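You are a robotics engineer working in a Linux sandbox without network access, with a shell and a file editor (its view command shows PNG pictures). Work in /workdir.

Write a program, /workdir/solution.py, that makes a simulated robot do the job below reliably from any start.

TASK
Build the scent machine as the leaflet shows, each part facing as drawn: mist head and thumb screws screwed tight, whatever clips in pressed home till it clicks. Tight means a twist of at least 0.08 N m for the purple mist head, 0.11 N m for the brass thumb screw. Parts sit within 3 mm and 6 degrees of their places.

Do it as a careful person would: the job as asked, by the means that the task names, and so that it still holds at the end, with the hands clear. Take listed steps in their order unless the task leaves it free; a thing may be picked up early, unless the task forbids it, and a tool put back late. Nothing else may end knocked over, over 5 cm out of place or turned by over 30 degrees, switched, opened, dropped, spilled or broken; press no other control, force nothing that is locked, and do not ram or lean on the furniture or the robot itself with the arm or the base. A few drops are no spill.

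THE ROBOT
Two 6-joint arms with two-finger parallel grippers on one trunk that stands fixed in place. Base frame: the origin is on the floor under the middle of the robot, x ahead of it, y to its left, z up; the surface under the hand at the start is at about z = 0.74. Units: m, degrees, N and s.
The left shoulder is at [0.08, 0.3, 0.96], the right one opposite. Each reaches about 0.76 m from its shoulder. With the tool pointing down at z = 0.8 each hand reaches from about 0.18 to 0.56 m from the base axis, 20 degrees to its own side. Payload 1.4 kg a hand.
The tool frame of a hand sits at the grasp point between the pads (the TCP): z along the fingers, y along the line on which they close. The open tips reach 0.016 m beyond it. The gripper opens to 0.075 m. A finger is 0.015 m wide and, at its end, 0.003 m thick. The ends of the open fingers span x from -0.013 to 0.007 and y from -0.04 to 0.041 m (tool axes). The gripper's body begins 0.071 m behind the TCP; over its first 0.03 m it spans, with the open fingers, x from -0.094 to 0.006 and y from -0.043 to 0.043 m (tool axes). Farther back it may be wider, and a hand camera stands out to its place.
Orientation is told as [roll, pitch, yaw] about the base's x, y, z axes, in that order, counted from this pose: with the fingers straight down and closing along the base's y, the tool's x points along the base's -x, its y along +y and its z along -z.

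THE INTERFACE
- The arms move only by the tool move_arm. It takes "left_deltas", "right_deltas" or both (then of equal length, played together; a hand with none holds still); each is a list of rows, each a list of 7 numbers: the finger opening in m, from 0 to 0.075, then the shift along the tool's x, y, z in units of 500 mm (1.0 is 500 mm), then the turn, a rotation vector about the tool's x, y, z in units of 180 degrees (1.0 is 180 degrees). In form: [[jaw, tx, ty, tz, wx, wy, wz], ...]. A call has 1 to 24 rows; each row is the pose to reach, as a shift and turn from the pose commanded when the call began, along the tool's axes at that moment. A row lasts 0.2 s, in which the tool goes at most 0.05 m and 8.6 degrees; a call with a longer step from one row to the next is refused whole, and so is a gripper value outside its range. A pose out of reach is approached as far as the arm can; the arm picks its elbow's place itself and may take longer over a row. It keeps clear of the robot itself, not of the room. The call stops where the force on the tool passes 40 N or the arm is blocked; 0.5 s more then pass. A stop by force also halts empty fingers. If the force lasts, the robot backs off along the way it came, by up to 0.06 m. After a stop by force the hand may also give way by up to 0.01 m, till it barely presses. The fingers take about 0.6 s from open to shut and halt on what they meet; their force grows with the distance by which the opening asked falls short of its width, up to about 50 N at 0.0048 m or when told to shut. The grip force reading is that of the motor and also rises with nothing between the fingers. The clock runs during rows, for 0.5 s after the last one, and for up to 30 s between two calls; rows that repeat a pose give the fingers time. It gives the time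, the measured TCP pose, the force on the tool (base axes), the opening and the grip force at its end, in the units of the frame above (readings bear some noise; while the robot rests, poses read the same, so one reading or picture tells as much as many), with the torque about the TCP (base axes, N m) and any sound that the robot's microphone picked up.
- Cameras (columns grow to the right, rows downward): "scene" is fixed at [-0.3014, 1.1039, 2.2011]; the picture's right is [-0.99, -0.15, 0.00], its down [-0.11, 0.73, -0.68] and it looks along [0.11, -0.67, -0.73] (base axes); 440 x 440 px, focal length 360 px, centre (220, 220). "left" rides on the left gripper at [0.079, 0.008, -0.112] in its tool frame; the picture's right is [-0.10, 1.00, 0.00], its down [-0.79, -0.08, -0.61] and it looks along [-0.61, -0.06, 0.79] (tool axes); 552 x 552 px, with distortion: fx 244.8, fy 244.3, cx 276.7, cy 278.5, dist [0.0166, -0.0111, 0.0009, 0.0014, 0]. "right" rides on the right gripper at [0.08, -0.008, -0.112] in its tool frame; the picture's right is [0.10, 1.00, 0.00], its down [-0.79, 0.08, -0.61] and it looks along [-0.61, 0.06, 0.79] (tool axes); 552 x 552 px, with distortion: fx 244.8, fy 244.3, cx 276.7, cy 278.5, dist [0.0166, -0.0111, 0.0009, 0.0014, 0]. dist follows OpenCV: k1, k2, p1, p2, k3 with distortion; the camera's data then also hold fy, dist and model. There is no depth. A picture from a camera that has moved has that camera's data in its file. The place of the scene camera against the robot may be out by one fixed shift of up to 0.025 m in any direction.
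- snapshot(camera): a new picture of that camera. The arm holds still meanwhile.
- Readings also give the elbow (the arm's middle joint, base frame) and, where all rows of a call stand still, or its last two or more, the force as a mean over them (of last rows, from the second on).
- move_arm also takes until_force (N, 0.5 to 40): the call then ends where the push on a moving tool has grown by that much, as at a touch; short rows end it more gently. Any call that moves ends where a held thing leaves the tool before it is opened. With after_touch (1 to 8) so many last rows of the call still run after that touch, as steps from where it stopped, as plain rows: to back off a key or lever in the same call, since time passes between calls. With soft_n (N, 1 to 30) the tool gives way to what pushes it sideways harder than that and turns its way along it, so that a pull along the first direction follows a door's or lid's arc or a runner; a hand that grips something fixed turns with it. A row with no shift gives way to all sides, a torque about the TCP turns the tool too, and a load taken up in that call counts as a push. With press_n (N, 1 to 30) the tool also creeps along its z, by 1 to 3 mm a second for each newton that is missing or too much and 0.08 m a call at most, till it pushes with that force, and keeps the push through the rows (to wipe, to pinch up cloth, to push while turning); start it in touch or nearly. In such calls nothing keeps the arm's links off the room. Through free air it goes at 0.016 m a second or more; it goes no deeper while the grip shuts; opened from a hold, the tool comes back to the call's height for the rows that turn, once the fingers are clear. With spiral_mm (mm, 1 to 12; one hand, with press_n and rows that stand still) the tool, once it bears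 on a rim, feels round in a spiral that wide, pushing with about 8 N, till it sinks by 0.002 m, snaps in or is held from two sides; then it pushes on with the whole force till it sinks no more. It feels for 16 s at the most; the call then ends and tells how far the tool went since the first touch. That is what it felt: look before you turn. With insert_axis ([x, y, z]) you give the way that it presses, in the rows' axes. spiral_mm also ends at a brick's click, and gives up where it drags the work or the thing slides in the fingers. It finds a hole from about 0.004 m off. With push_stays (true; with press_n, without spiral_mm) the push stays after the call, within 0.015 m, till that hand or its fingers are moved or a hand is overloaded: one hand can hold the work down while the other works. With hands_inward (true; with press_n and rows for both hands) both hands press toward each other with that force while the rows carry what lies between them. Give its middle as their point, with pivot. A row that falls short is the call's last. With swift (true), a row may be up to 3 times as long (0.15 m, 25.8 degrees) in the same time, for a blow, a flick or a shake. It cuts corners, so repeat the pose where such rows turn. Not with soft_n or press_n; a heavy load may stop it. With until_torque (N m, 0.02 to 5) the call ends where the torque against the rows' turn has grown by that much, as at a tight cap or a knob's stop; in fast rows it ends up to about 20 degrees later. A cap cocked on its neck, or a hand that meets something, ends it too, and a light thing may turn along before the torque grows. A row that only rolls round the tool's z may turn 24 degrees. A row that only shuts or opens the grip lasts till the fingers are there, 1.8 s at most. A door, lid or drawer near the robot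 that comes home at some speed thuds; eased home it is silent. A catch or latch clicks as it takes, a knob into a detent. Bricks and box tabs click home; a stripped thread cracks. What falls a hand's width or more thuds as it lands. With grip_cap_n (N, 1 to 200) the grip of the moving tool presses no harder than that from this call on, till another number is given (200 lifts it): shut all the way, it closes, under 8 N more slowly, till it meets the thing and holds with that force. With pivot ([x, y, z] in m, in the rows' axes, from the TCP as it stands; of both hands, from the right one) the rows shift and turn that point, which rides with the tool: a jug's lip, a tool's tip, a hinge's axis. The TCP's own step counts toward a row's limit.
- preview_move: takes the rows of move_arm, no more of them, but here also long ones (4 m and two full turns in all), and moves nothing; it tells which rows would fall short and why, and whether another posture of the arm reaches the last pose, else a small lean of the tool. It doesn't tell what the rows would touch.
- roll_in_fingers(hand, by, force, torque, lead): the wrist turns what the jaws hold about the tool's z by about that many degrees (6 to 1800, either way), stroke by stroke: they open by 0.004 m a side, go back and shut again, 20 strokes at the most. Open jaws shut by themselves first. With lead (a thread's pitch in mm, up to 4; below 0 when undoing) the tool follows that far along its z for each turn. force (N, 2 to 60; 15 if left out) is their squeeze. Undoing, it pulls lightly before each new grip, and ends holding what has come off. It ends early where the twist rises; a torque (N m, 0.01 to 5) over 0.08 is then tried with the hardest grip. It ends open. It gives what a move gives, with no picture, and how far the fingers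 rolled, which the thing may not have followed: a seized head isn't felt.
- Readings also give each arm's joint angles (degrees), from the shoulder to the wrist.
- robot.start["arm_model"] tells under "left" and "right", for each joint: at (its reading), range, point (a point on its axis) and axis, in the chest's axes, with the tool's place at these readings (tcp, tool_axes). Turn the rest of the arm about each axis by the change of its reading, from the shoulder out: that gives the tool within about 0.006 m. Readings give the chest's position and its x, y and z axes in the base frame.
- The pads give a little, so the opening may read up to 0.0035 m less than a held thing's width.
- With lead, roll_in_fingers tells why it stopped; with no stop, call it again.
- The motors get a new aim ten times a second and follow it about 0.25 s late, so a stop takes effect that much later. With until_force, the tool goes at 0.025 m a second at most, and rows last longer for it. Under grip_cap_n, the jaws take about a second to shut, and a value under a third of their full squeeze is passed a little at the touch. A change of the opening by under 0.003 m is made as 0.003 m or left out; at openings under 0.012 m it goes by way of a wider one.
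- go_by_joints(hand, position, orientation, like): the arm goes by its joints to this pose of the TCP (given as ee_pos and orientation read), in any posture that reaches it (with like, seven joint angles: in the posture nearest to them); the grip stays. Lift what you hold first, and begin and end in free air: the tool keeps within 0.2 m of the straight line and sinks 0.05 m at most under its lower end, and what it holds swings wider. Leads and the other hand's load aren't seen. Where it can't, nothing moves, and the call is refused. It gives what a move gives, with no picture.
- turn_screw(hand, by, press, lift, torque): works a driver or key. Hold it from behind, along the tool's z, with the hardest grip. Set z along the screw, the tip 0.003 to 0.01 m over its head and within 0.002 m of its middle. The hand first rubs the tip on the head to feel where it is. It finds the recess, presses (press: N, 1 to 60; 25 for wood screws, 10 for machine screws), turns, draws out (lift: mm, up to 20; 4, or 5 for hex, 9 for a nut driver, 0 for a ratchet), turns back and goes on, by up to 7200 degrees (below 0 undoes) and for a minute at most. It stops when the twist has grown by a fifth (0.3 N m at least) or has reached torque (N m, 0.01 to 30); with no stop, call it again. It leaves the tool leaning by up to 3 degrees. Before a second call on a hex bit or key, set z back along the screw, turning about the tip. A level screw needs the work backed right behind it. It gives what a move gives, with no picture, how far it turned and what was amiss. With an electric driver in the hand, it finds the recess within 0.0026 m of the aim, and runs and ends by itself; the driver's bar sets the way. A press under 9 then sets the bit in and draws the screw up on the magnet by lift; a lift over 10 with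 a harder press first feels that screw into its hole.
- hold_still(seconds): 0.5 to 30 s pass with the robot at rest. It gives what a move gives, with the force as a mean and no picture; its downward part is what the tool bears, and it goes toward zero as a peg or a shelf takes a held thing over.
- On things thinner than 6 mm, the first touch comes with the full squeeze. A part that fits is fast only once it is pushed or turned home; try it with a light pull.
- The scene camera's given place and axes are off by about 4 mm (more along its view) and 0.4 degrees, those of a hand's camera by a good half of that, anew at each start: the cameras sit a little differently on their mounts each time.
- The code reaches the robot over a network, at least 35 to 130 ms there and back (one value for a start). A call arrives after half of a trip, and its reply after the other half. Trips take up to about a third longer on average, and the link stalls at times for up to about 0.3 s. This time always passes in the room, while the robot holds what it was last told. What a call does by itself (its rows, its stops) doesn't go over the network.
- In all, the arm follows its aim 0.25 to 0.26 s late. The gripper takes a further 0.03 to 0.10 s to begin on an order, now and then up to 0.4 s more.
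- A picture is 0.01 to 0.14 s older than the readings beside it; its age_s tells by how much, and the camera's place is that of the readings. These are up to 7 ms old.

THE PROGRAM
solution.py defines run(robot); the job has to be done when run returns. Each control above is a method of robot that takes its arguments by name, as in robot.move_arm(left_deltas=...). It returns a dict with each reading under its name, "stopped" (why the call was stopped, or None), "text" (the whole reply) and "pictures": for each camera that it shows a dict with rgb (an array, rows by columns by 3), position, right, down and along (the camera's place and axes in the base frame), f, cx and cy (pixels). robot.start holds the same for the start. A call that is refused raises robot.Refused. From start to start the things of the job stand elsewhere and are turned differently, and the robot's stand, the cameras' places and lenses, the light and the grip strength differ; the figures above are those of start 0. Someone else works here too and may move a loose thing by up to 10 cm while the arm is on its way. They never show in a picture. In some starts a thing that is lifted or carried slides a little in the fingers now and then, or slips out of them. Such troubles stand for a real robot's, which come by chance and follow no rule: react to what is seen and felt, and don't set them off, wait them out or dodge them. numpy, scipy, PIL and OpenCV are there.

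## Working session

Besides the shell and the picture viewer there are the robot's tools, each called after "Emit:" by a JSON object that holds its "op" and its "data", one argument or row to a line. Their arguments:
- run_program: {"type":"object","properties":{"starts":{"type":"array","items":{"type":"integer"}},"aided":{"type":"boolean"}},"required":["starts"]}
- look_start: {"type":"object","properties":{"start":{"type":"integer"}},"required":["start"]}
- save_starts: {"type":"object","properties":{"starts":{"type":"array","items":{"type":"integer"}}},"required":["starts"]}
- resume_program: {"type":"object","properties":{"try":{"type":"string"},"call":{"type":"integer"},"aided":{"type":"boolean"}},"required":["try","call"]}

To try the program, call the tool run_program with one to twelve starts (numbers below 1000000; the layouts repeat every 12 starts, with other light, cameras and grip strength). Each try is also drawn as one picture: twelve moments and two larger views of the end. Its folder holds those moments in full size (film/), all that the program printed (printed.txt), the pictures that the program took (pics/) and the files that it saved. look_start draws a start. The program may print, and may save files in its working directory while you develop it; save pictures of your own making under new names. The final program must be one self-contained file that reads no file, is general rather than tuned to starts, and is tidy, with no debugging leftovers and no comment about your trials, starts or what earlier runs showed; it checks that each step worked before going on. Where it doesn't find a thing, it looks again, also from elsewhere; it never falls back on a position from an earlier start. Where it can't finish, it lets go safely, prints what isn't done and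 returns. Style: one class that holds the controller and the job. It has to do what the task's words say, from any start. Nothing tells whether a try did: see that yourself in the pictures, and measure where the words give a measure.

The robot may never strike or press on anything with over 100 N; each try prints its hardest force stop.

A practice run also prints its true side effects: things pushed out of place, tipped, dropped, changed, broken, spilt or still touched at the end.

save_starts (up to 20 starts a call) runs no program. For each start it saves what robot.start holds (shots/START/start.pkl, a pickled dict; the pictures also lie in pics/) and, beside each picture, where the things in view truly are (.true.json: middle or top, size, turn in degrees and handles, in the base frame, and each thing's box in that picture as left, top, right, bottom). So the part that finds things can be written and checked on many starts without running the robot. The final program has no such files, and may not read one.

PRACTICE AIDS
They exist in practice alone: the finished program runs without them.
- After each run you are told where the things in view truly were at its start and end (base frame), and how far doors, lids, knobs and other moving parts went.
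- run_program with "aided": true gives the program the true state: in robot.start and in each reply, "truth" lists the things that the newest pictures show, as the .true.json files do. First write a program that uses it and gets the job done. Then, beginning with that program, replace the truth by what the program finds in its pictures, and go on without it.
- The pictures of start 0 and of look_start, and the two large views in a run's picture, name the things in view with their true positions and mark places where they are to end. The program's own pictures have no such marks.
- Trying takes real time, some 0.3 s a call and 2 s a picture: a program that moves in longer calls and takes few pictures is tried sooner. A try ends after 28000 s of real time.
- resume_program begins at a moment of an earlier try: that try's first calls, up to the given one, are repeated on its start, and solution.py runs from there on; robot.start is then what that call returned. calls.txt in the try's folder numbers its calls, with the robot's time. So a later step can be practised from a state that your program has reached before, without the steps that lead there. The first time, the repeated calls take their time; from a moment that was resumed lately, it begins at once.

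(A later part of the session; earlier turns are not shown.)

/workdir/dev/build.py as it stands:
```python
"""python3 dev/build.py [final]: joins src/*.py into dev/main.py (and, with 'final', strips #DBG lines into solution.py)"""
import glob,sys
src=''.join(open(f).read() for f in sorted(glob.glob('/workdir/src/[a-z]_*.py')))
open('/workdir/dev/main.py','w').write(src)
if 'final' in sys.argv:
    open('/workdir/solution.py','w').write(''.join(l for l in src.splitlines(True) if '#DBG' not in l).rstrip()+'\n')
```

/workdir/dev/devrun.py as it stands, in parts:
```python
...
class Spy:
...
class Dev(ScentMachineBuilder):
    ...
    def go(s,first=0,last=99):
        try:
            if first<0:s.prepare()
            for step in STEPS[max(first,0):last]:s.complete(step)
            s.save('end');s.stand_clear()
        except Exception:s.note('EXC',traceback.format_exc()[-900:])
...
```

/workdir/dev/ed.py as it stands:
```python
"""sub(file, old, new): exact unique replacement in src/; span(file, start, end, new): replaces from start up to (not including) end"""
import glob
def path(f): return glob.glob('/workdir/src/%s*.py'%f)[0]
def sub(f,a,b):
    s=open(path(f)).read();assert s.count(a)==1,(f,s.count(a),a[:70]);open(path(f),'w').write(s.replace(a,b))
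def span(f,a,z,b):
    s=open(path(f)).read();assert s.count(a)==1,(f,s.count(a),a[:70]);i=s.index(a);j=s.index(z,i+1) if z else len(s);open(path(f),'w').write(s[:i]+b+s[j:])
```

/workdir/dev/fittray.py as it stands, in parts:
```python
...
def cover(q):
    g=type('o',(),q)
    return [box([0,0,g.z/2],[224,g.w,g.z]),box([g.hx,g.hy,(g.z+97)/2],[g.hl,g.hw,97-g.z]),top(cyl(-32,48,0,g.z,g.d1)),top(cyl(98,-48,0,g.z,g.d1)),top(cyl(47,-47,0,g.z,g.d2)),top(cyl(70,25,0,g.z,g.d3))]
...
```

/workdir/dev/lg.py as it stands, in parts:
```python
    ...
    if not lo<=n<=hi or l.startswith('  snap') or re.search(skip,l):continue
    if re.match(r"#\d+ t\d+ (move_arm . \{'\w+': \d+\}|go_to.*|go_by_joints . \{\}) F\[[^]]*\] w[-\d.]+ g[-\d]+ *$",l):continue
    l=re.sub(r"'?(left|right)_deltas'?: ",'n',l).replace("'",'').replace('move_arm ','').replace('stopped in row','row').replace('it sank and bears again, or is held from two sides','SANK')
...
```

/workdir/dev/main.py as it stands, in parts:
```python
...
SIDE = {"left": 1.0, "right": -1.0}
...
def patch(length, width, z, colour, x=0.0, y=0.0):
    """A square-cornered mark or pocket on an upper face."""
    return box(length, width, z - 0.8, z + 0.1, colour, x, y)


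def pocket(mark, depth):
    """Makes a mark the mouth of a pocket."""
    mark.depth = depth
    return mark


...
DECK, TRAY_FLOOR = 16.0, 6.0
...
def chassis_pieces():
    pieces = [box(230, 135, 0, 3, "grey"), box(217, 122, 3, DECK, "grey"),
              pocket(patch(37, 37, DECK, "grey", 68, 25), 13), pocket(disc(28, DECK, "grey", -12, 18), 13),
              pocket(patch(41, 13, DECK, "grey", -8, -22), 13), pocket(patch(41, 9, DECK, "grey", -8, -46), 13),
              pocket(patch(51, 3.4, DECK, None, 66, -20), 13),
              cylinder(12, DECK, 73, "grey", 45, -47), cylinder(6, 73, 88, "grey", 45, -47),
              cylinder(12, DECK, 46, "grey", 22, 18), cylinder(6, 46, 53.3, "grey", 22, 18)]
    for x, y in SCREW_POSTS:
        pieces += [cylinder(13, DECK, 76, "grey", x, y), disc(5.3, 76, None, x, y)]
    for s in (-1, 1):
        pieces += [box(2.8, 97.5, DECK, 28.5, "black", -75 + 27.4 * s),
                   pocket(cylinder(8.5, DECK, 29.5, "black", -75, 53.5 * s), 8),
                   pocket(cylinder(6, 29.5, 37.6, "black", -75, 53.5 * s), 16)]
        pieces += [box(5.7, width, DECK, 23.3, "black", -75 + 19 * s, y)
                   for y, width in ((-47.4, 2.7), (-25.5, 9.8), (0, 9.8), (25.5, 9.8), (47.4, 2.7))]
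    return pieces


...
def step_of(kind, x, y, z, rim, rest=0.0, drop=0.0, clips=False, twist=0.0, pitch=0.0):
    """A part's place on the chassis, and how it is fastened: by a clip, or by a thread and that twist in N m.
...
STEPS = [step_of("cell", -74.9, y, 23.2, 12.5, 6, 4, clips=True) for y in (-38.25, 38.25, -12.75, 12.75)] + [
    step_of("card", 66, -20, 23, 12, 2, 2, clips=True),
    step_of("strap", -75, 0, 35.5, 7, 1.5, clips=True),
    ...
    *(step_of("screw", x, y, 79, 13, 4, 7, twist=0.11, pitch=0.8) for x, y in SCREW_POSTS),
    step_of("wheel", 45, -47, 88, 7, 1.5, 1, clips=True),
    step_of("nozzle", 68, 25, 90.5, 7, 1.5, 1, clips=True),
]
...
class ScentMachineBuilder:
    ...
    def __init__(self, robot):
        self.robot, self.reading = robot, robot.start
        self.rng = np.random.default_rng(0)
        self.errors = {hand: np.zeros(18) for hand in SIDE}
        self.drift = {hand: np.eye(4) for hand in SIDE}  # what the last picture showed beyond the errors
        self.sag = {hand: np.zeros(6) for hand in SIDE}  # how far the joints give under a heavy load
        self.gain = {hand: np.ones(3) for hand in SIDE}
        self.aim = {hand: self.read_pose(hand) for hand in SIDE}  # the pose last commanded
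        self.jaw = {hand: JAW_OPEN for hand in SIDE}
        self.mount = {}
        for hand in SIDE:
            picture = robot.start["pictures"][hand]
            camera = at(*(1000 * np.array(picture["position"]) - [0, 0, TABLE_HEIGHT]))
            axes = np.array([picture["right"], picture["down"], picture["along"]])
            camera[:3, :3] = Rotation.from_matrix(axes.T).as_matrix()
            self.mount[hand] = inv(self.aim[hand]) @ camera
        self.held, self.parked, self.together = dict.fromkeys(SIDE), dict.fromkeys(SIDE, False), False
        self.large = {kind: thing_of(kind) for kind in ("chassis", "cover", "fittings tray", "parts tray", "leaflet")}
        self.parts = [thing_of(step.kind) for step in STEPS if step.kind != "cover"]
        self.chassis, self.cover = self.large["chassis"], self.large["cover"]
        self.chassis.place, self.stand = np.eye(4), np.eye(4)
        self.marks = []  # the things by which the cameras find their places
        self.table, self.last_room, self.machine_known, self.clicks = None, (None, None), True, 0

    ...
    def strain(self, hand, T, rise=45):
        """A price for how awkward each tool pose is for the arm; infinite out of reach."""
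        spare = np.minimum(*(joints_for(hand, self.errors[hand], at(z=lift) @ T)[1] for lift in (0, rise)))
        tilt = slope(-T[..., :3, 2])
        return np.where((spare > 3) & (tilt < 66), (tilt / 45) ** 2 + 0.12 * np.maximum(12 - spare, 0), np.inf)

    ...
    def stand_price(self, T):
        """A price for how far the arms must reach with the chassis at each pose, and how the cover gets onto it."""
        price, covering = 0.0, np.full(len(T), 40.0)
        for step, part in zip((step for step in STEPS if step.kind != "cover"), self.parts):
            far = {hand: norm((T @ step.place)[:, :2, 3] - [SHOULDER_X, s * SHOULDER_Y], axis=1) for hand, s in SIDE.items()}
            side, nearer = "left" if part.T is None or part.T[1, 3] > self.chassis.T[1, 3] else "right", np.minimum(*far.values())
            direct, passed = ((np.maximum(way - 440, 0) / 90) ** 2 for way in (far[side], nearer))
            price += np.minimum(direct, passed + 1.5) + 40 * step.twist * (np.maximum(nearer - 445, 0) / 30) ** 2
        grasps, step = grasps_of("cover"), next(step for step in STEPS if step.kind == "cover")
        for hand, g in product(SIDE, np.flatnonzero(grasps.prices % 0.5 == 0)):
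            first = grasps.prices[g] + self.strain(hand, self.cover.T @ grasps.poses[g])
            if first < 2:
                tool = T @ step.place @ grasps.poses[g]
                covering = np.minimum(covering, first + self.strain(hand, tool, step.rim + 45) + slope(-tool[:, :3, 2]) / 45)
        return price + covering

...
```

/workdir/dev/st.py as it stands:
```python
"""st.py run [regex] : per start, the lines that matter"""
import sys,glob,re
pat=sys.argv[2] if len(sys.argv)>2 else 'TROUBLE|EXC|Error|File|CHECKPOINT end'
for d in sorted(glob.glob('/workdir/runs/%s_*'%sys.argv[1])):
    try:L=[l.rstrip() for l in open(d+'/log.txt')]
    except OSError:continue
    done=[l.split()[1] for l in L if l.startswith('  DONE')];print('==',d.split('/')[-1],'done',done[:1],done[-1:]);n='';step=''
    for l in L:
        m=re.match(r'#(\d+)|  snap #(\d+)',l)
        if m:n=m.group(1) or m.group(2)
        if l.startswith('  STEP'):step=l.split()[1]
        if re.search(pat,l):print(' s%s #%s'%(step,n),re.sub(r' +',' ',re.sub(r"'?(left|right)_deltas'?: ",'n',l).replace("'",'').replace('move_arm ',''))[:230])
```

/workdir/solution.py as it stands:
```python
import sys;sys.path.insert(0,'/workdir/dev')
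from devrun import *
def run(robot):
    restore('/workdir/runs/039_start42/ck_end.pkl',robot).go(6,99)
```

```bash
cd /workdir/dev; python3 - <<'E'
from ed import *
span('q','''        for hand, g in product(SIDE, np.flatnonzero''','''        return price + covering''','''        for hand in SIDE:
            first = grasps.prices + self.strain(hand, self.cover.T @ grasps.poses)
            for g in np.flatnonzero(first < 1.5):
                tool = T @ step.place @ grasps.poses[g]
                covering = np.minimum(covering, first[g] + self.strain(hand, tool, step.rim + 45))
''')
sub('f','step_of("card", 66, -20, 23, 12, 2, 2, clips=True)','step_of("card", 66, -20, 27, 8, 4, 3, clips=True)')
sub('b','pocket(patch(51, 3.4, DECK, None, 66, -20), 13)','pocket(patch(51, 3.4, DECK, None, 66, -20), 8)')
E
python3 build.py; (python3 t_plan.py 36 38 39 40 41 > /tmp/a.txt 2>&1 &) ; python3 t_plan.py 42 43 44 45 46 47; sleep 3; cat /tmp/a.txt
```

```text
42 stand 51 [440. 110. -90.] aside ['strap'] cell 2.4 cell 1.5 cell 3.7 cell 3.1 card 7.5H stra 1.8 filt 0.8 fan 2.1 bott 2.0 pump 2.5 tube 1.1 brid 8.8 mist 4.6H cove 2.5 scre 5.3 scre 0.4 whee 1.2 nozz 2.7 (26s)
43 stand 61 [440.  20. -90.] aside ['cell'] cell 4.8 cell 7.9 cell 4.3 cell 3.0 card 8.7H stra 4.9 filt 3.8H fan 2.8 bott 2.0 pump 3.1 tube 0.3 brid 1.8 mist 4.0 cove 2.5 scre 2.4 scre 4.2 whee 0.4 nozz 2.0 (16s)
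44 stand 38 [430.  90. -90.] aside [] cell 1.5 cell 3.8 cell 1.9 cell 6.9 card 7.2H stra 4.1 filt 0.5 fan 1.4 bott 1.2 pump 2.0 tube 0.6 brid 5.9 mist 5.2H cove 2.5 scre 3.9 scre 2.1 whee 0.9 nozz 0.4 (17s)
45 stand 39 [430. -80. -90.] aside [] cell 2.3 cell 4.4 cell 4.3 cell 6.1 card 18.7DOWN stra 5.0 filt 0.0 fan 3.0 bott 0.1 pump 3.1 tube 0.3 brid 1.5 mist 7.1H cove 2.5 scre 0.6 scre 0.4 whee 2.0 nozz 6.6 (19s)
46 stand 19 [400. -90. -90.] aside [] cell 5.8 cell 7.4H cell 4.1 cell 4.1 card 11.9H stra 4.1 filt 0.0 fan 0.6 bott 0.1 pump 0.6 tube 1.9 brid 2.0 mist 5.9H cove 2.5 scre 3.1 scre 0.4 whee 1.7 nozz 4.0 (17s)
47 stand 37 [430.  40. -90.] aside [] cell 1.5 cell 2.2 cell 6.1 cell 6.7 card 12.9H stra 4.1 filt 0.1 fan 6.9H bott 1.9 pump 1.8 tube 0.3 brid 2.0 mist 4.5 cove 2.5 scre 2.7 scre 0.4 whee 0.4 nozz 0.7 (19s)
36 stand 14 [ 390. -100.  -90.] aside [] cell 1.6 cell 3.6 cell 2.2 cell 4.4 card 9.4H stra 4.9 filt 0.0 fan 0.7 bott 1.2 pump 2.5 tube 3.8 brid 0.7 mist 3.7 cove 2.5 scre 3.9 scre 0.4 whee 1.1 nozz 2.7 (22s)
38 stand 76 [450.  30. -90.] aside [] cell 1.5 cell 6.5 cell 4.5 cell 10.3 card 5.9H stra 3.6 filt 0.3 fan 1.4 bott 1.2 pump 1.7 tube 8.5 brid 4.6H mist 10.7H cove 2.5 scre 5.7H scre 0.4 whee 1.6 nozz 1.3 (21s)
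39 stand 16 [ 400. -100.  -90.] aside [] cell 2.0 cell 8.8 cell 5.3 cell 6.3H card 10.2H stra 3.6 filt 0.0 fan 10.7H bott 0.8 pump 3.1 tube 0.3 brid 3.0 mist 3.8 cove 2.2 scre 0.4 scre 0.4 whee 1.2 nozz 0.4 (18s)
40 stand 30 [420. -90. -90.] aside [] cell 2.2 cell 5.9 cell 1.4 cell 6.9 card 10.7H stra 4.1 filt 0.0 fan MISSING bott 0.1 pump 3.1 tube 0.3 brid 5.9 mist 4.4 cove 2.6 scre 1.0 scre 10.3H whee 1.2 nozz 3.7 (18s)
41 stand 55 [430. -70. -90.] aside ['cell'] cell 7.6H cell 3.4 cell 6.8H cell 3.0 card 12.6H stra 4.1 filt 0.0 fan 1.4 bott 1.2 pump 4.2 tube 1.1 brid 0.7 mist 4.1 cove 2.5 scre 4.7 scre 3.2 whee 1.2 nozz 1.1 (15s)
```

```bash
cd /workdir; cat > solution.py <<'E'
import sys;sys.path.insert(0,'/workdir/dev')
from devrun import *
def run(robot):
    Dev(Spy(robot)).go(-1,99)
E
```

```text
(no output)
```

Emit:
{"op": "run_program", "data": {
  "starts": [48,49,50,51,52,53],
  "aided": true
}}

```text
start 48: the program ran to its end; ended at 733 s after 396 calls; force stops 0; side effects: sm base is still touched; sm cell is still touched; picture: runs/041_start48/film.png
truly, at the start (base frame, m): scent machine chassis middle [0.51, -0.123, 0.784], turned 97.0 degrees; black fan middle [0.524, -0.286, 0.76], turned 25.0 degrees; yellow air filter middle [0.412, -0.449, 0.768], turned -90.0 degrees; air pump middle [0.628, -0.402, 0.771], turned -40.0 degrees; square oil bottle middle [0.567, -0.437, 0.769], turned 28.0 degrees; white suction tube middle [0.493, -0.483, 0.763], turned -118.0 degrees; white cover middle [0.572, 0.185, 0.794], turned -90.0 degrees; blue cell middle [0.343, 0.3, 0.747], turned -69.0 degrees; blue cell middle [0.42, 0.18, 0.753], turned 40.0 degrees; blue cell middle [0.448, 0.268, 0.756], turned -90.0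 degrees; blue cell middle [0.428, 0.103, 0.753], turned 107.0 degrees; red cell strap middle [0.467, 0.13, 0.751], turned 0.0 degrees; green circuit card middle [0.361, -0.555, 0.746], turned -76.0 degrees; orange air bridge middle [0.46, -0.416, 0.753], turned 100.0 degrees; purple mist head middle [0.593, -0.338, 0.761], turned -168.0 degrees; brass thumb screw middle [0.641, -0.508, 0.758], turned 83.0 degrees
truly, at the end (base frame, m): scent machine chassis middle [0.396, -0.111, 0.784], turned -92.0 degrees; black fan middle [0.524, -0.286, 0.76], turned 25.0 degrees; yellow air filter middle [0.412, -0.449, 0.768], turned -90.0 degrees; air pump middle [0.628, -0.402, 0.771], turned -40.0 degrees; square oil bottle middle [0.567, -0.437, 0.769], turned 28.0 degrees; white suction tube middle [0.493, -0.483, 0.763], turned -118.0 degrees; white cover middle [0.572, 0.185, 0.794], turned -90.0 degrees; blue cell middle [0.343, 0.3, 0.747], turned -69.0 degrees; blue cell middle [0.421, 0.18, 0.753], turned 40.0 degrees; blue cell middle [0.465, 0.365, 0.747], turned 0.0 degrees; blue cell middle [0.356, -0.035, 0.768], turned -101.0 degrees; red cell strap middle [0.467, 0.13, 0.751], turned 0.0 degrees; green circuit card middle [0.361, -0.555, 0.746], turned -76.0 degrees; orange air bridge middle [0.46, -0.416, 0.753], turned 100.0 degrees; purple mist head middle [0.593, -0.338, 0.761], turned -168.0 degrees; brass thumb screw middle [0.641, -0.508, 0.758], turned 83.0 degrees

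start 49: the program ran to its end; ended at 1463 s after 892 calls; force stops 0; side effects: sm circuit is still touched; picture: runs/041_start49/film.png
truly, at the start (base frame, m): scent machine chassis middle [0.575, -0.077, 0.784], turned 43.0 degrees; black fan middle [0.544, -0.309, 0.766], turned -104.0 degrees; air pump middle [0.395, -0.315, 0.765], turned 93.0 degrees; square oil bottle middle [0.48, -0.448, 0.769], turned 180.0 degrees; white suction tube middle [0.67, -0.288, 0.769], turned -111.0 degrees; white cover middle [0.622, 0.235, 0.794], turned -90.0 degrees; blue cell middle [0.404, 0.299, 0.755], turned 14.0 degrees; blue cell middle [0.46, 0.052, 0.747], turned 35.0 degrees; blue cell middle [0.384, 0.195, 0.747], turned 25.0 degrees; blue cell middle [0.499, 0.335, 0.758], turned -4.0 degrees; red cell strap middle [0.517, 0.18, 0.751], turned 0.0 degrees; green circuit card middle [0.54, -0.519, 0.745], turned 175.0 degrees; purple mist head middle [0.605, -0.406, 0.761], turned -170.0 degrees; brass thumb screw middle [0.423, -0.495, 0.758], turned 59.0 degrees; brass thumb screw middle [0.666, -0.446, 0.758], turned -125.0 degrees; silver nozzle middle [0.501, 0.089, 0.749], turned -149.0 degrees
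truly, at the end (base frame, m): scent machine chassis middle [0.446, -0.076, 0.784], turned -85.0 degrees; black fan middle [0.544, -0.309, 0.766], turned -104.0 degrees; yellow air filter middle [0.453, -0.375, 0.768], turned -90.0 degrees; air pump middle [0.395, -0.315, 0.765], turned 93.0 degrees; square oil bottle middle [0.48, -0.448, 0.769], turned 180.0 degrees; white suction tube middle [0.67, -0.288, 0.769], turned -111.0 degrees; white cover middle [0.622, 0.235, 0.794], turned -90.0 degrees; blue cell middle [0.477, 0.002, 0.763], turned -85.0 degrees; blue cell middle [0.451, 0.0, 0.764], turned -84.0 degrees; blue cell middle [0.426, -0.002, 0.763], turned -84.0 degrees; blue cell middle [0.401, -0.005, 0.763], turned -84.0 degrees; red cell strap middle [0.517, 0.18, 0.751], turned 0.0 degrees; green circuit card middle [0.429, -0.136, 0.775], turned -81.0 degrees; orange air bridge middle [0.494, -0.279, 0.753], turned 55.0 degrees; purple mist head middle [0.605, -0.406, 0.761], turned -170.0 degrees; brass thumb screw middle [0.423, -0.495, 0.758], turned 59.0 degrees

start 50: the program ran to its end; ended at 1600 s after 974 calls; force stops 0; side effects: none; picture: runs/041_start50/film.png
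truly, at the start (base frame, m): scent machine chassis middle [0.586, 0.016, 0.784], turned -174.0 degrees; black fan middle [0.573, -0.178, 0.766], turned -137.0 degrees; air pump middle [0.5, -0.233, 0.771], turned 98.0 degrees; square oil bottle middle [0.573, -0.339, 0.769], turned -124.0 degrees; white suction tube middle [0.62, -0.176, 0.751], turned -6.0 degrees; white cover middle [0.622, 0.335, 0.794], turned -90.0 degrees; blue cell middle [0.449, 0.295, 0.753], turned 59.0 degrees; blue cell middle [0.522, 0.483, 0.747], turned 9.0 degrees; blue cell middle [0.612, 0.492, 0.747], turned -5.0 degrees; blue cell middle [0.434, 0.435, 0.758], turned 67.0 degrees; red cell strap middle [0.517, 0.28, 0.751], turned 0.0 degrees; green circuit card middle [0.41, -0.137, 0.747], turned -69.0 degrees; orange air bridge middle [0.512, -0.121, 0.747], turned 3.0 degrees; purple mist head middle [0.711, -0.27, 0.755], turned -100.0 degrees; brass thumb screw middle [0.396, -0.312, 0.752], turned 52.0 degrees; brass thumb screw middle [0.529, -0.457, 0.752], turned 97.0 degrees
truly, at the end (base frame, m): scent machine chassis middle [0.427, 0.023, 0.784], turned -85.0 degrees; square oil bottle middle [0.458, -0.043, 0.767], turned -85.0 degrees; white suction tube middle [0.62, -0.176, 0.751], turned -6.0 degrees; white cover middle [0.622, 0.335, 0.794], turned -90.0 degrees; red cell strap middle [0.421, 0.097, 0.776], turned -85.0 degrees; green circuit card middle [0.409, -0.045, 0.766], turned -86.0 degrees; orange air bridge middle [0.512, -0.121, 0.747], turned 3.0 degrees; brass thumb screw middle [0.396, -0.312, 0.752], turned 52.0 degrees; brass thumb screw middle [0.529, -0.457, 0.752], turned 97.0 degrees; machine parts board middle [0.553, 0.335,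 0.745], turned -90.0 degrees; machine fittings board middle [0.553, -0.275, 0.763], turned -90.0 degrees

start 51: the program ran to its end; ended at 4542 s after 2544 calls; force stops 0; side effects: none; picture: runs/041_start51/film.png
truly, at the start (base frame, m): scent machine chassis middle [0.537, -0.105, 0.784], turned 160.0 degrees; black fan middle [0.662, -0.35, 0.746], turned -56.0 degrees; yellow air filter middle [0.396, -0.413, 0.768], turned -89.0 degrees; air pump middle [0.661, -0.455, 0.765], turned 24.0 degrees; square oil bottle middle [0.562, -0.358, 0.769], turned 97.0 degrees; white suction tube middle [0.378, -0.536, 0.769], turned 54.0 degrees; white cover middle [0.572, 0.185, 0.794], turned -90.0 degrees; blue cell middle [0.447, 0.219, 0.753], turned 13.0 degrees; blue cell middle [0.381, 0.219, 0.756], turned 96.0 degrees; blue cell middle [0.398, 0.351, 0.747], turned 167.0 degrees; blue cell middle [0.478, 0.268, 0.756], turned -90.0 degrees; red cell strap middle [0.467, 0.13, 0.751], turned 0.0 degrees; green circuit card middle [0.496, -0.32, 0.75], turned 71.0 degrees; purple mist head middle [0.517, -0.433, 0.761], turned -5.0 degrees; brass thumb screw middle [0.368, -0.355, 0.758], turned -166.0 degrees; brass thumb screw middle [0.443, -0.372, 0.758], turned 112.0 degrees
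truly, at the end (base frame, m): scent machine chassis middle [0.415, -0.125, 0.784], turned -89.0 degrees; white cover middle [0.415, -0.125, 0.791], turned -90.0 degrees; brass thumb screw middle [0.368, -0.222, 0.819], turned 170.0 degrees; brass thumb screw middle [0.462, -0.091, 0.819], turned -47.0 degrees; silver nozzle middle [0.441, -0.191, 0.829], turned 111.0 degrees; black timer wheel middle [0.368, -0.171, 0.827], turned -162.0 degrees; machine fittings board middle [0.495, -0.411, 0.763], turned -89.0 degrees; machine parts board middle [0.503, 0.185, 0.745], turned -90.0 degrees

start 52: the program ran to its end; ended at 1826 s after 951 calls; force stops 0; side effects: none; picture: runs/041_start52/film.png
truly, at the start (base frame, m): scent machine chassis middle [0.559, -0.075, 0.784], turned -162.0 degrees; black fan middle [0.434, -0.394, 0.763], turned 92.0 degrees; yellow air filter middle [0.455, -0.375, 0.768], turned -90.0 degrees; air pump middle [0.712, -0.359, 0.765], turned -33.0 degrees; square oil bottle middle [0.551, -0.335, 0.769], turned 39.0 degrees; white suction tube middle [0.408, -0.515, 0.763], turned -135.0 degrees; white cover middle [0.623, 0.238, 0.794], turned -92.0 degrees; blue cell middle [0.569, 0.388, 0.747], turned -13.0 degrees; blue cell middle [0.483, 0.367, 0.758], turned 60.0 degrees; blue cell middle [0.4, 0.166, 0.754], turned -161.0 degrees; blue cell middle [0.377, 0.193, 0.747], turned 116.0 degrees; red cell strap middle [0.517, 0.187, 0.751], turned -2.0 degrees; green circuit card middle [0.571, -0.237, 0.746], turned 169.0 degrees; orange air bridge middle [0.705, -0.229, 0.747], turned -178.0 degrees; purple mist head middle [0.496, -0.34, 0.761], turned 14.0 degrees; brass thumb screw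 middle [0.575, -0.481, 0.758], turned -87.0 degrees
truly, at the end (base frame, m): scent machine chassis middle [0.435, -0.088, 0.784], turned -89.0 degrees; black fan middle [0.439, -0.381, 0.761], turned 88.0 degrees; yellow air filter middle [0.389, -0.081, 0.764], turned 90.0 degrees; air pump middle [0.749, -0.395, 0.765], turned -32.0 degrees; white suction tube middle [0.395, -0.516, 0.745], turned -93.0 degrees; white cover middle [0.624, 0.239, 0.794], turned -92.0 degrees; blue cell middle [0.446, -0.013, 0.763], turned -89.0 degrees; blue cell middle [0.395, -0.014, 0.764], turned -89.0 degrees; blue cell middle [0.472, -0.012, 0.763], turned -90.0 degrees; blue cell middle [0.421, -0.013, 0.763], turned -89.0 degrees; red cell strap middle [0.434, -0.013, 0.776], turned 91.0 degrees; green circuit card middle [0.412, -0.155, 0.766], turned -89.0 degrees; brass thumb screw middle [0.748, -0.44, 0.75], turned 169.0 degrees; brass thumb screw middle [0.576, -0.47, 0.758], turned -89.0 degrees; machine parts board middle [0.555, 0.242, 0.745], turned -93.0 degrees; folded blue t-shirt middle [0.617, 0.855, 0.754], turned -90.0 degrees

start 53: the program ran to its end; ended at 1880 s after 1074 calls; force stops 0; side effects: sm cell is still touched; picture: runs/041_start53/film.png
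truly, at the start (base frame, m): scent machine chassis middle [0.604, -0.113, 0.784], turned -119.0 degrees; black fan middle [0.563, -0.44, 0.766], turned -47.0 degrees; yellow air filter middle [0.44, -0.427, 0.768], turned -90.0 degrees; air pump middle [0.712, -0.397, 0.765], turned -30.0 degrees; square oil bottle middle [0.556, -0.516, 0.769], turned -12.0 degrees; white suction tube middle [0.604, -0.409, 0.769], turned -67.0 degrees; white cover middle [0.622, 0.185, 0.794], turned -90.0 degrees; blue cell middle [0.519, 0.247, 0.758], turned 119.0 degrees; blue cell middle [0.4, 0.329, 0.747], turned 175.0 degrees; blue cell middle [0.46, 0.046, 0.754], turned -84.0 degrees; blue cell middle [0.393, 0.175, 0.752], turned -153.0 degrees; red cell strap middle [0.517, 0.13, 0.751], turned 0.0 degrees; green circuit card middle [0.524, -0.383, 0.75], turned 167.0 degrees; purple mist head middle [0.41, -0.239, 0.755], turned 88.0 degrees; brass thumb screw middle [0.624, -0.474, 0.758], turned -48.0 degrees; brass thumb screw middle [0.663, -0.459, 0.758], turned -85.0 degrees
truly, at the end (base frame, m): scent machine chassis middle [0.387, -0.093, 0.807], turned -88.0 degrees; black fan middle [0.563, -0.44, 0.766], turned -47.0 degrees; yellow air filter middle [0.44, -0.427, 0.768], turned -90.0 degrees; air pump middle [0.712, -0.397, 0.765], turned -30.0 degrees; square oil bottle middle [0.556, -0.516, 0.769], turned -12.0 degrees; white suction tube middle [0.604, -0.409, 0.769], turned -67.0 degrees; white cover middle [0.622, 0.185, 0.794], turned -90.0 degrees; blue cell middle [0.544, 0.368, 0.747], turned -2.0 degrees; blue cell middle [0.458, 0.363, 0.747], turned -82.0 degrees; blue cell middle [0.575, 0.414, 0.747], turned 118.0 degrees; blue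 cell middle [0.472, 0.004, 0.811], turned -98.0 degrees; red cell strap middle [0.517, 0.13, 0.751], turned 0.0 degrees; green circuit card middle [0.524, -0.383, 0.75], turned 167.0 degrees; brass thumb screw middle [0.624, -0.474, 0.758], turned -48.0 degrees; brass thumb screw middle [0.663, -0.459, 0.758], turned -85.0 degrees; silver nozzle middle [0.392, 0.094, 0.749], turned 103.0 degrees
```

```bash
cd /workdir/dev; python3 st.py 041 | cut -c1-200
```

```text
== 041_start48 done [] []
 s0 #168  TROUBLE the cell cannot be put in as it is held
 s0 #220  TROUBLE the cell does not sit in its place
 s0 #242  TROUBLE the fingers shut to 0 mm on the cell
 s0 #265  TROUBLE the fingers shut to 0 mm on the cell
 s0 #288  TROUBLE the fingers shut to 0 mm on the cell
 s0 #310  TROUBLE the fingers shut to 0 mm on the cell
 s0 #332  TROUBLE the fingers shut to 0 mm on the cell
 s0 #354  TROUBLE the fingers shut to 5 mm on the cell
 s0 #376  TROUBLE the fingers shut to 21 mm on the cell
 s0 #396  TROUBLE the fingers shut to 22 mm on the cell
 s0 #396  EXC Traceback (most recent call last):
 s0 #396  File "/workdir/dev/devrun.py", line 51, in go
 s0 #396  File "/workdir/dev/devrun.py", line 47, in complete
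 s0 #396  File "/workdir/dev/main.py", line 2231, in complete
== 041_start49 done ['0'] ['3']
 s2 #323  TROUBLE the cell does not sit in its place
 s4 #523  TROUBLE the left hand did not get through its move (None)
 s4 #530  TROUBLE the left hand did not get through its move (None)
 s4 #534  TROUBLE the left hand did not get through its move (None)
 s4 #538  TROUBLE the left hand did not get through its move (None)
 s4 #542  TROUBLE the left hand did not get through its move (None)
 s4 #546  TROUBLE the left hand did not get through its move (None)
 s4 #550  TROUBLE the left hand did not get through its move (None)
 s4 #554  TROUBLE the left hand did not get through its move (None)
 s4 #743  TROUBLE the card does not go in
 s4 #892  TROUBLE the left hand did not get through its move (None)
 s4 #892  EXC Traceback (most recent call last):
 s4 #892  File "/workdir/dev/devrun.py", line 51, in go
 s4 #892  File "/workdir/dev/devrun.py", line 47, in complete
 s4 #892  File "/workdir/dev/main.py", line 2231, in complete
== 041_start50 done ['0'] ['9']
 s #131  TROUBLE the left hand did not get through its move (None)
 s4 #413  TROUBLE the card cannot be put in as it is held
 s4 #594  TROUBLE the card does not go in
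 s9 #870  TROUBLE the pump cannot be put in as it is held
 s9 #886  TROUBLE the pump is not where it was
 s10 #938  TROUBLE there is no way to take the tube
 s10 #942  TROUBLE there is no way to take the tube
 s10 #946  TROUBLE there is no way to take the tube
 s10 #950  TROUBLE there is no way to take the tube
 s10 #954  TROUBLE there is no way to take the tube
 s10 #958  TROUBLE there is no way to take the tube
 s10 #962  TROUBLE there is no way to take the tube
 s10 #966  TROUBLE there is no way to take the tube
 s10 #970  TROUBLE there is no way to take the tube
 s10 #974  TROUBLE there is no way to take the tube
 s10 #974  EXC Traceback (most recent call last):
 s10 #974  File "/workdir/dev/devrun.py", line 51, in go
 s10 #974  File "/workdir/dev/devrun.py", line 47, in complete
 s10 #974  File "/workdir/dev/main.py", line 2231, in complete
== 041_start51 done ['0'] ['17']
 s1 #251  TROUBLE the cell cannot be put in as it is held
 s1 #300  TROUBLE the cell does not sit in its place
 s3 #457  TROUBLE the cell cannot be put in as it is held
 s4 #553  TROUBLE the card cannot be put in as it is held
 s4 #683  TROUBLE the card does not go in
 s4 #704  TROUBLE the fingers shut to 0 mm on the card
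 s4 #720  TROUBLE the card has to be taken in another way
 s4 #793  TROUBLE the card cannot be put in as it is held
 s4 #893  TROUBLE the card is not in the fingers as it should be
 s4 #1035  TROUBLE the card does not go in
 s8 #1302  TROUBLE the machine is not where it was
 s13 #1743  TROUBLE the cover does not go in
 s13 #1866  TROUBLE the cover does not go in
 s13 #2007  TROUBLE the cover does not go in
 s17 #2542  CHECKPOINT end call 2542 clock 4537 real 3958 cpu 243
== 041_start52 done ['0'] ['6']
 s4 #486  TROUBLE the card does not go in
 s7 #744  TROUBLE the fan is not where it was
 s7 #798  TROUBLE the fingers shut to 7 mm on the fan
 s7 #812  TROUBLE the fingers shut to 0 mm on the fan
 s7 #923  TROUBLE the fan is not where it was
 s7 #931  TROUBLE there is no way to take the fan
 s7 #935  TROUBLE there is no way to take the fan
 s7 #939  TROUBLE there is no way to take the fan
 s7 #943  TROUBLE there is no way to take the fan
 s7 #947  TROUBLE there is no way to take the fan
 s7 #951  TROUBLE there is no way to take the fan
 s7 #951  EXC Traceback (most recent call last):
 s7 #951  File "/workdir/dev/devrun.py", line 51, in go
 s7 #951  File "/workdir/dev/devrun.py", line 47, in complete
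 s7 #951  File "/workdir/dev/main.py", line 2231, in complete
== 041_start53 done [] []
 s #215  TROUBLE the right hand did not get through its move (stopped in row 11 (right hand): the held thing left the tool; the commanded pose is now the measured one)
 s #404  TROUBLE the mist head is not to be found
 s #410  TROUBLE the chassis is not where it was
 s0 #475  TROUBLE the machine is not where it was
 s0 #540  TROUBLE the machine is not where it was
 s0 #605  TROUBLE the machine is not where it was
 s0 #670  TROUBLE the machine is not where it was
 s0 #736  TROUBLE the machine is not where it was
 s0 #804  TROUBLE the machine is not where it was
 s0 #869  TROUBLE the machine is not where it was
 s0 #939  TROUBLE the machine is not where it was
 s0 #1006  TROUBLE the machine is not where it was
 s0 #1074  TROUBLE the machine is not where it was
 s0 #1074  EXC Traceback (most recent call last):
 s0 #1074  File "/workdir/dev/devrun.py", line 51, in go
 s0 #1074  File "/workdir/dev/devrun.py", line 47, in complete
 s0 #1074  File "/workdir/dev/main.py", line 2231, in complete
```

View /workdir/runs/041_start51/film.png

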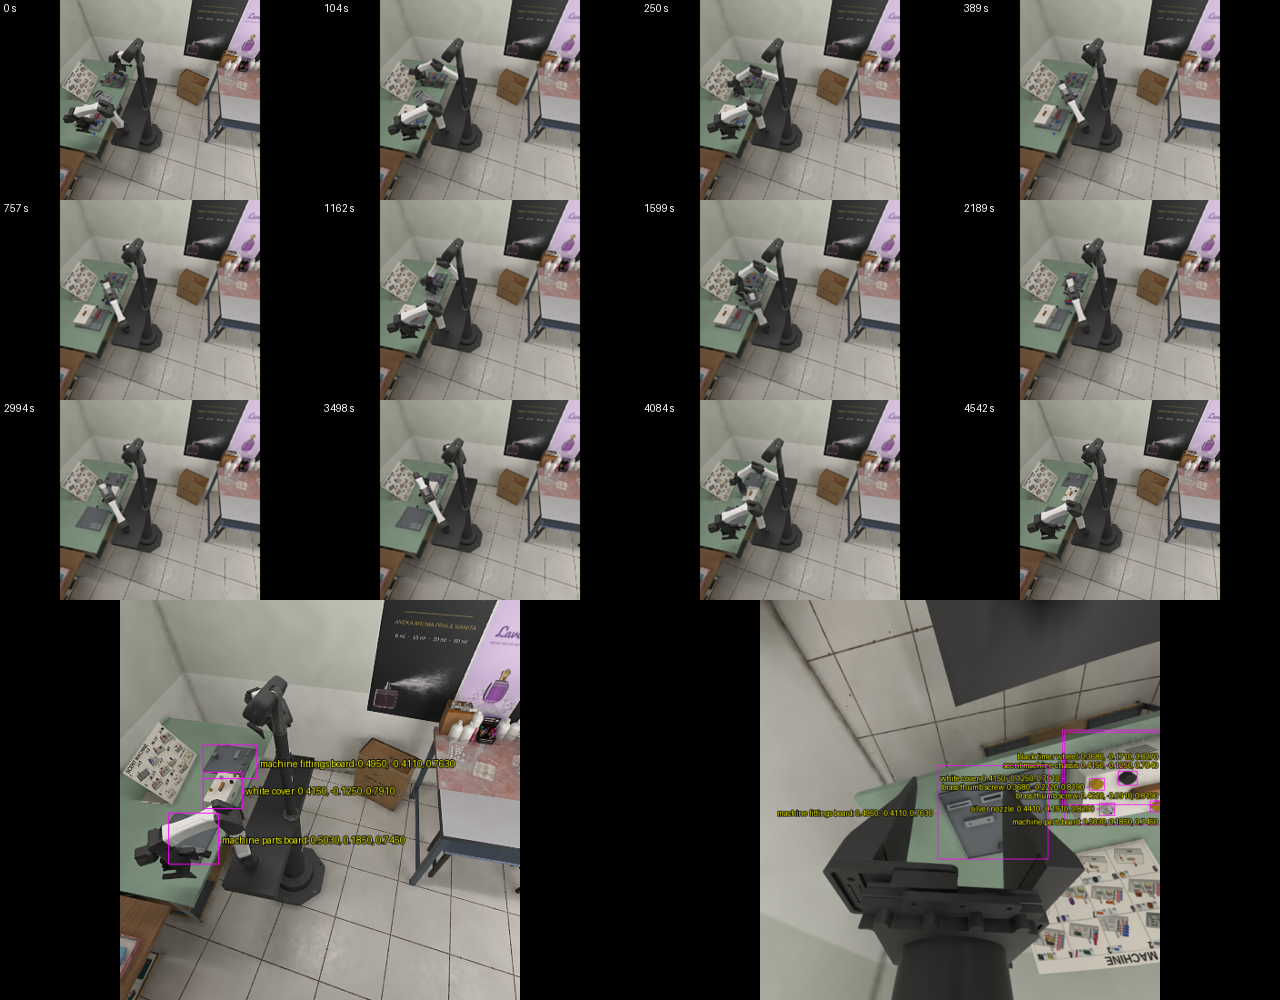

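```bash
cd /workdir/dev; cat lg.py; sed -n '/STEP 16 /,$p' ../runs/041_start51/log.txt | grep -E 'plan|lift|TRUE|is_in|heard|pushed|touched|press_n|examine|before' | sed -E "s/ +/ /g; s/'//g; s/move_arm //; s/(left|right)_deltas: /n/" | cut -c1-190
```

```text
"""lg.py run lo hi [regex to skip] : log lines of calls lo..hi, plain moves left out; tiles the crops of that span"""
import sys,glob,re,cv2,numpy as np
d=sorted(glob.glob('/workdir/runs/%s*'%sys.argv[1]))[-1];lo,hi=int(sys.argv[2]),int(sys.argv[3]);n=0
skip=sys.argv[4] if len(sys.argv)>4 else '^$'
for l in open(d+'/log.txt'):
    l=l.rstrip();m=re.match(r'#(\d+)|  snap #(\d+)',l)
    if m:n=int(m.group(1) or m.group(2))
    if not lo<=n<=hi or l.startswith('  snap') or re.search(skip,l):continue
    if re.match(r"#\d+ t\d+ (move_arm . \{'\w+': \d+\}|go_to.*|go_by_joints . \{\}) F\[[^]]*\] w[-\d.]+ g[-\d]+ *$",l):continue
    l=re.sub(r"'?(left|right)_deltas'?: ",'n',l).replace("'",'').replace('move_arm ','').replace('stopped in row','row').replace('it sank and bears again, or is held from two sides','SANK')
    l=re.sub(r'(\d\.\d)\d+(?=[ \]])',r'\1',l) if '[' in l and not l.startswith('#') and not re.match(r'  (held|before|is_in|register|examine)',l) else l
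    print(('' if l.startswith('#') else '%d'%n)+re.sub(r' +',' ',l)[:200])
F=[f for f in sorted(glob.glob(d+'/c/*.png')) if lo<=int(f.split('/')[-1][:4])<=hi][:18]
if F:
    ims=[cv2.imread(f) for f in F];c=min(len(ims),6)
    while len(ims)%c:ims.append(ims[0]*0)
    cv2.imwrite('/workdir/pics/m.png',np.vstack([np.hstack(ims[i:i+c]) for i in range(0,len(ims),c)]))
 examine wheel [(1.36, 0.92, ([-0.82, -1.91, 0.74, 0.75, -0.5 , 0.46])), (1.39, 0.91, ([ -0.93, -1.9 , 0.92, 0.66, -0.23, -29.73]))]
 plan wheel 2.73 left left 22 [-7.8 0. 11.51] tilts 29.27 30.00 [2.7, 13.4, inf, inf]
 before wheel 1.19 0.80 [-0.4 -1.37 -0.65 2.44 -0.1 0.1 ]
 TRUE(ch) wheel [ 45.19 -46.8 96. ] yaw -74 tilt 4.0
#2501 t4457 l {n6, press_n: 4} F[0.6, 0.6, 1.2] w20.9 g45 
 lift [-0.09 0.29 6.49]
#2502 t4458 l {n6, press_n: 6} F[-0.3, 1.6, 5.7] w20.9 g45 
 lift [0.38 0.3 0.98]
#2503 t4461 l {n8, press_n: 16} F[-2.7, 5.8, 12.2] w20.9 g45 heard: snap
 pushed 3.04
 is_in wheel 1.31 0.84 [ 0.74 -1.96 -0.05 -0.08 1.28 -1.3 ]
 TRUE(ch) wheel [ 45.19 -46.8 87. ] yaw -73 tilt 0.0
 examine nozzle [(0.85, 0.75, ([ 0.67, 0.13, -1.21, 0.94, 0.89, 0.79])), (0.85, 0.76, ([ 0.76, -0.14, -1.69, 0.92, 0.69, -12.55]))]
 plan nozzle 0.40 right right 22 [-1.5 0. 8. ] tilts 1.25 0.00 [5.4, 12.4, 0.4, 12.4]
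 before nozzle 0.95 0.88 [ 2.69 2.9 -0.03 -0.3 -0.38 0.06]
 TRUE(ch) nozzle [ 68.43 23.81 101. ] yaw -159 tilt 2.0
#2532 t4507 r {n6, press_n: 4} F[0.0, 0.6, 3.4] w20.9 g44 
 lift [ 1.56 -0.14 5.72]
#2533 t4509 r {n6, press_n: 6} F[0.0, -0.3, 6.1] w20.9 g44 
 lift [1.32 0.58 4.85]
#2534 t4526 r {n6, press_n: 6, spiral_mm: 5} F[-2.8, -2.0, 7.9] w20.9 g45 the right went: [0.0, 0.0031, -0.0016]
 lift [1.19 3.76 2.84]
#2535 t4528 r {n8, press_n: 16} F[-0.2, -2.3, 15.7] w20.9 g44 heard: snap
 pushed 4.23
 is_in nozzle 0.92 0.77 [ 0.74 1.19 -0.55 1.24 -3.19 2.27]
 TRUE(ch) nozzle [66.44 24.84 89. ] yaw -160 tilt 4.0
```

```bash
cd /workdir/dev; python3 - <<'E'
from ed import *
sub('f','step_of("wheel", 45, -47, 88, 7, 1.5, 1, clips=True)','step_of("wheel", 45, -47, 87, 8, 2.5, 2, clips=True)')
sub('f','step_of("nozzle", 68, 25, 90.5, 7, 1.5, 1, clips=True)','step_of("nozzle", 68, 25, 89, 8.5, 5.5, 1, clips=True)')
E
python3 lg.py 041_start48 128 243 'settled|anchor|register|spot|vote'
```

```text
131 examine cell [(1.31, 0.88, ([-0.01, -1.32, -0.28, -0.08, -0.15, -0.22])), (1.32, 0.9, ([ -0.23, -1.4 , -0.16, -0.25, -10.94, -0.45]))]
131 plan cell 1.8 left left 14.5 [ -1.5 0. -13. ] tilts 2.8 10.0 [1.8, 13.2, inf, inf]
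133 before cell 1.28 0.87 [ 0.07 1.19 0.24 0.88 -0.43 0.63]
#140 t289 l {n2, grip_cap_n: 45} F[1.1, -0.5, 0.8] w13.2 g50
142 held cell 0.86 0.61 [ 0.66 -0.24 -0.42 0.11 1.13 -0. ]
144 held cell 0.98 0.72 [ 0.02 -0.18 0.64 0.11 -1.25 -0.16]
146 held cell 1.03 0.75 [ 0.15 -0.19 0.6 0.07 -0.93 0.15]
152 held cell 1.07 0.79 [ 0.3 -0.03 0.36 -0.09 -0.84 0.41]
155 TRUE(ch) cell [-74.3 -38.3 41. ] yaw 0 tilt 14.0
#156 t305 l {n6, press_n: 4} F[0.4, -0.3, 2.4] w13.2 g50
156 lift [ 1.2 -2.5 10.1]
#157 t307 l {n6, press_n: 6} F[-0.3, 1.0, 5.3] w13.2 g50
157 lift [ 1.3 -2.8 9.3]
#158 t324 l {n6, press_n: 6, spiral_mm: 5} F[-1.7, 2.4, 7.4] w13.2 g50 the left went: [-0.0006, 0.0002, -0.0026]
158 lift [ 1.5 -2.2 6.0]
#159 t326 l {n8, press_n: 16} F[0.1, -0.8, 13.6] w13.2 g50
159 pushed 4.69
#160 t328 l {n8, press_n: 24} F[-1.8, 3.2, 19.1] w13.2 g50
160 pushed 6.13
#161 t330 l {n8, press_n: 30} F[-2.7, 5.0, 25.8] w13.2 g50
161 pushed 7.23
#162 t333 l {n8, press_n: 30} F[-0.7, 3.8, 29.2] w13.2 g50
162 pushed 7.64
163 lift [-0.1 -1.3 4.0]
168 held cell 0.99 0.73 [ 0.22 0.14 0.52 -0.13 -10.58 0.51] slid 1.01 [ 0.01 0.12 0.9 -0.31 -11.74 0.49]
168 TROUBLE the cell cannot be put in as it is held
#174 t350 l {n6, press_n: 4} F[0.5, 0.7, 0.7] w13.2 g50
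#175 t352 l {n6, press_n: 4} F[-0.8, 1.1, 3.0] w13.2 g49
182 examine cell [(1.2, 0.84, ([ 0.49, -0.71, -0.56, 0.49, 0.91, -0.28])), (1.27, 0.85, ([ 0.56, -0.71, -0.64, 14.56, -40.98, -0.41]))]
182 plan cell 4.2 right right 14.5 [-0.7 0. 13.0] tilts 10.6 10.0 [inf, 12.5, 4.3, 14.1]
185 before cell 1.38 0.92 [-0.08 2.78 0.91 -0.75 0.04 -0.23]
#190 t378 r {n2, grip_cap_n: 45} F[-1.4, -0.9, 0.8] w13.2 g50
192 held cell 1.13 0.89 [ 0.78 -0.01 -1.8 -0.01 0.31 0.04]
195 held cell 1.10 0.87 [ 0.76 0.11 -1.6 -0.07 0.78 -0.21]
197 held cell 1.16 0.92 [ 0.89 0.1 -1.81 -0.07 0.86 -0.22]
204 held cell 1.17 0.93 [ 0.94 0.09 -1.9 -0.07 0.86 -0.16]
210 TRUE(ch) cell [-72.3 -38.2 40. ] yaw 0 tilt 150.0
#211 t404 r {n6, press_n: 4} F[0.9, 1.9, 4.2] w13.2 g50
211 lift [ 0.3 -2.3 9.9]
#212 t406 r {n6, press_n: 6} F[0.5, 1.1, 5.1] w13.2 g50
212 lift [ 0.0 -1.5 9.6]
#213 t423 r {n6, press_n: 6, spiral_mm: 5} F[0.6, -2.7, 8.2] w13.2 g50 the right went: [0.0003, 0.0006, -0.0062]
213 lift [-1.6 0.7 3.0]
220 is_in cell 1.19 0.91 [ 0.66 0.51 6.63 -12.8 -0.48 3.45]
220 TRUE(ch) cell [-75. -38. 30.] yaw 3 tilt 121.0
220 TROUBLE the cell does not sit in its place
228 is_in cell 1.19 0.90 [ 0.63 0.36 6.64 -12.74 -0.99 3.58]
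228 TRUE(ch) cell [-75. -38. 30.] yaw 3 tilt 121.0
232 examine cell [(1.21, 0.88, ([-1.02, -1.21, 3.27, -0.07, -1.57, 0.32])), (1.21, 0.87, ([-1.12, -1.18, 3.59, -1.82, 25.61, -5.77]))]
232 plan cell 2.1 left left 14.5 [ -1.5 0. -13. ] tilts 13.4 10.0 [2.2, 12.3, 2.8, 12.5]
235 before cell 1.11 0.78 [-0.63 -1.16 0.44 0.68 -0.42 0.31]
#242 t464 l {n2, grip_cap_n: 45} F[-2.5, 1.8, 15.1] w0.0 g38
242 TROUBLE the fingers shut to 0 mm on the cell
```

```bash
cd /workdir/dev; python3 lg.py 041_start48 196 243 'anchor|register|spot|vote|held|examine|is_in|TRUE' | cut -c1-150; grep -A12 'snap #235' ../runs/041_start48/log.txt | cut -c1-150
```

```text
203 settled [ 1.1 -0.6 0.4 -0.0 -0.0 0.1]
210 settled [ 0.5 -1.6 -0.9 -0.2 0.0 -0.2]
#211 t404 r {n6, press_n: 4} F[0.9, 1.9, 4.2] w13.2 g50
211 lift [ 0.3 -2.3 9.9]
#212 t406 r {n6, press_n: 6} F[0.5, 1.1, 5.1] w13.2 g50
212 lift [ 0.0 -1.5 9.6]
#213 t423 r {n6, press_n: 6, spiral_mm: 5} F[0.6, -2.7, 8.2] w13.2 g50 the right went: [0.0003, 0.0006, -0.0062]
213 lift [-1.6 0.7 3.0]
220 TROUBLE the cell does not sit in its place
232 plan cell 2.1 left left 14.5 [ -1.5 0. -13. ] tilts 13.4 10.0 [2.2, 12.3, 2.8, 12.5]
235 before cell 1.11 0.78 [-0.63 -1.16 0.44 0.68 -0.42 0.31]
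241 settled [-3.1 4.2 10.9 0.7 0.4 0.0]
#242 t464 l {n2, grip_cap_n: 45} F[-2.5, 1.8, 15.1] w0.0 g38
242 TROUBLE the fingers shut to 0 mm on the cell
  snap #235 left
  anchor left 0.48 286.91 [-1.27  0.96  1.17 -0.12 -0.07 -0.06]
  before cell 1.11 0.78 [-0.63 -1.16  0.44  0.68 -0.42  0.31]
#236 t458 move_arm l {'left_deltas': 2} F[0.9, 0.1, -0.7] w30.8 g0 
#237 t459 move_arm l {'left_deltas': 3} F[-2.5, 3.8, 4.5] w31.0 g1 
#238 t460 move_arm l {'left_deltas': 5} F[0.1, 1.1, 11.1] w31.0 g0 
#239 t461 move_arm l {'left_deltas': 3} F[-4.9, 6.2, 12.6] w30.8 g1 
#240 t462 move_arm l {'left_deltas': 2} F[-0.6, 1.9, 14.6] w30.8 g0 
#241 t463 move_arm l {'left_deltas': 1} F[-1.4, 1.7, 15.4] w30.8 g0 
  settled [-3.16  4.29 10.98  0.77  0.41  0.07]
#242 t464 move_arm l {'left_deltas': 2, 'grip_cap_n': 45} F[-2.5, 1.8, 15.1] w0.0 g38 
  TROUBLE the fingers shut to 0 mm on the cell
#243 t465 go_by_joints l {} F[1.5, -0.6, 0.3] w0.0 g39 
```

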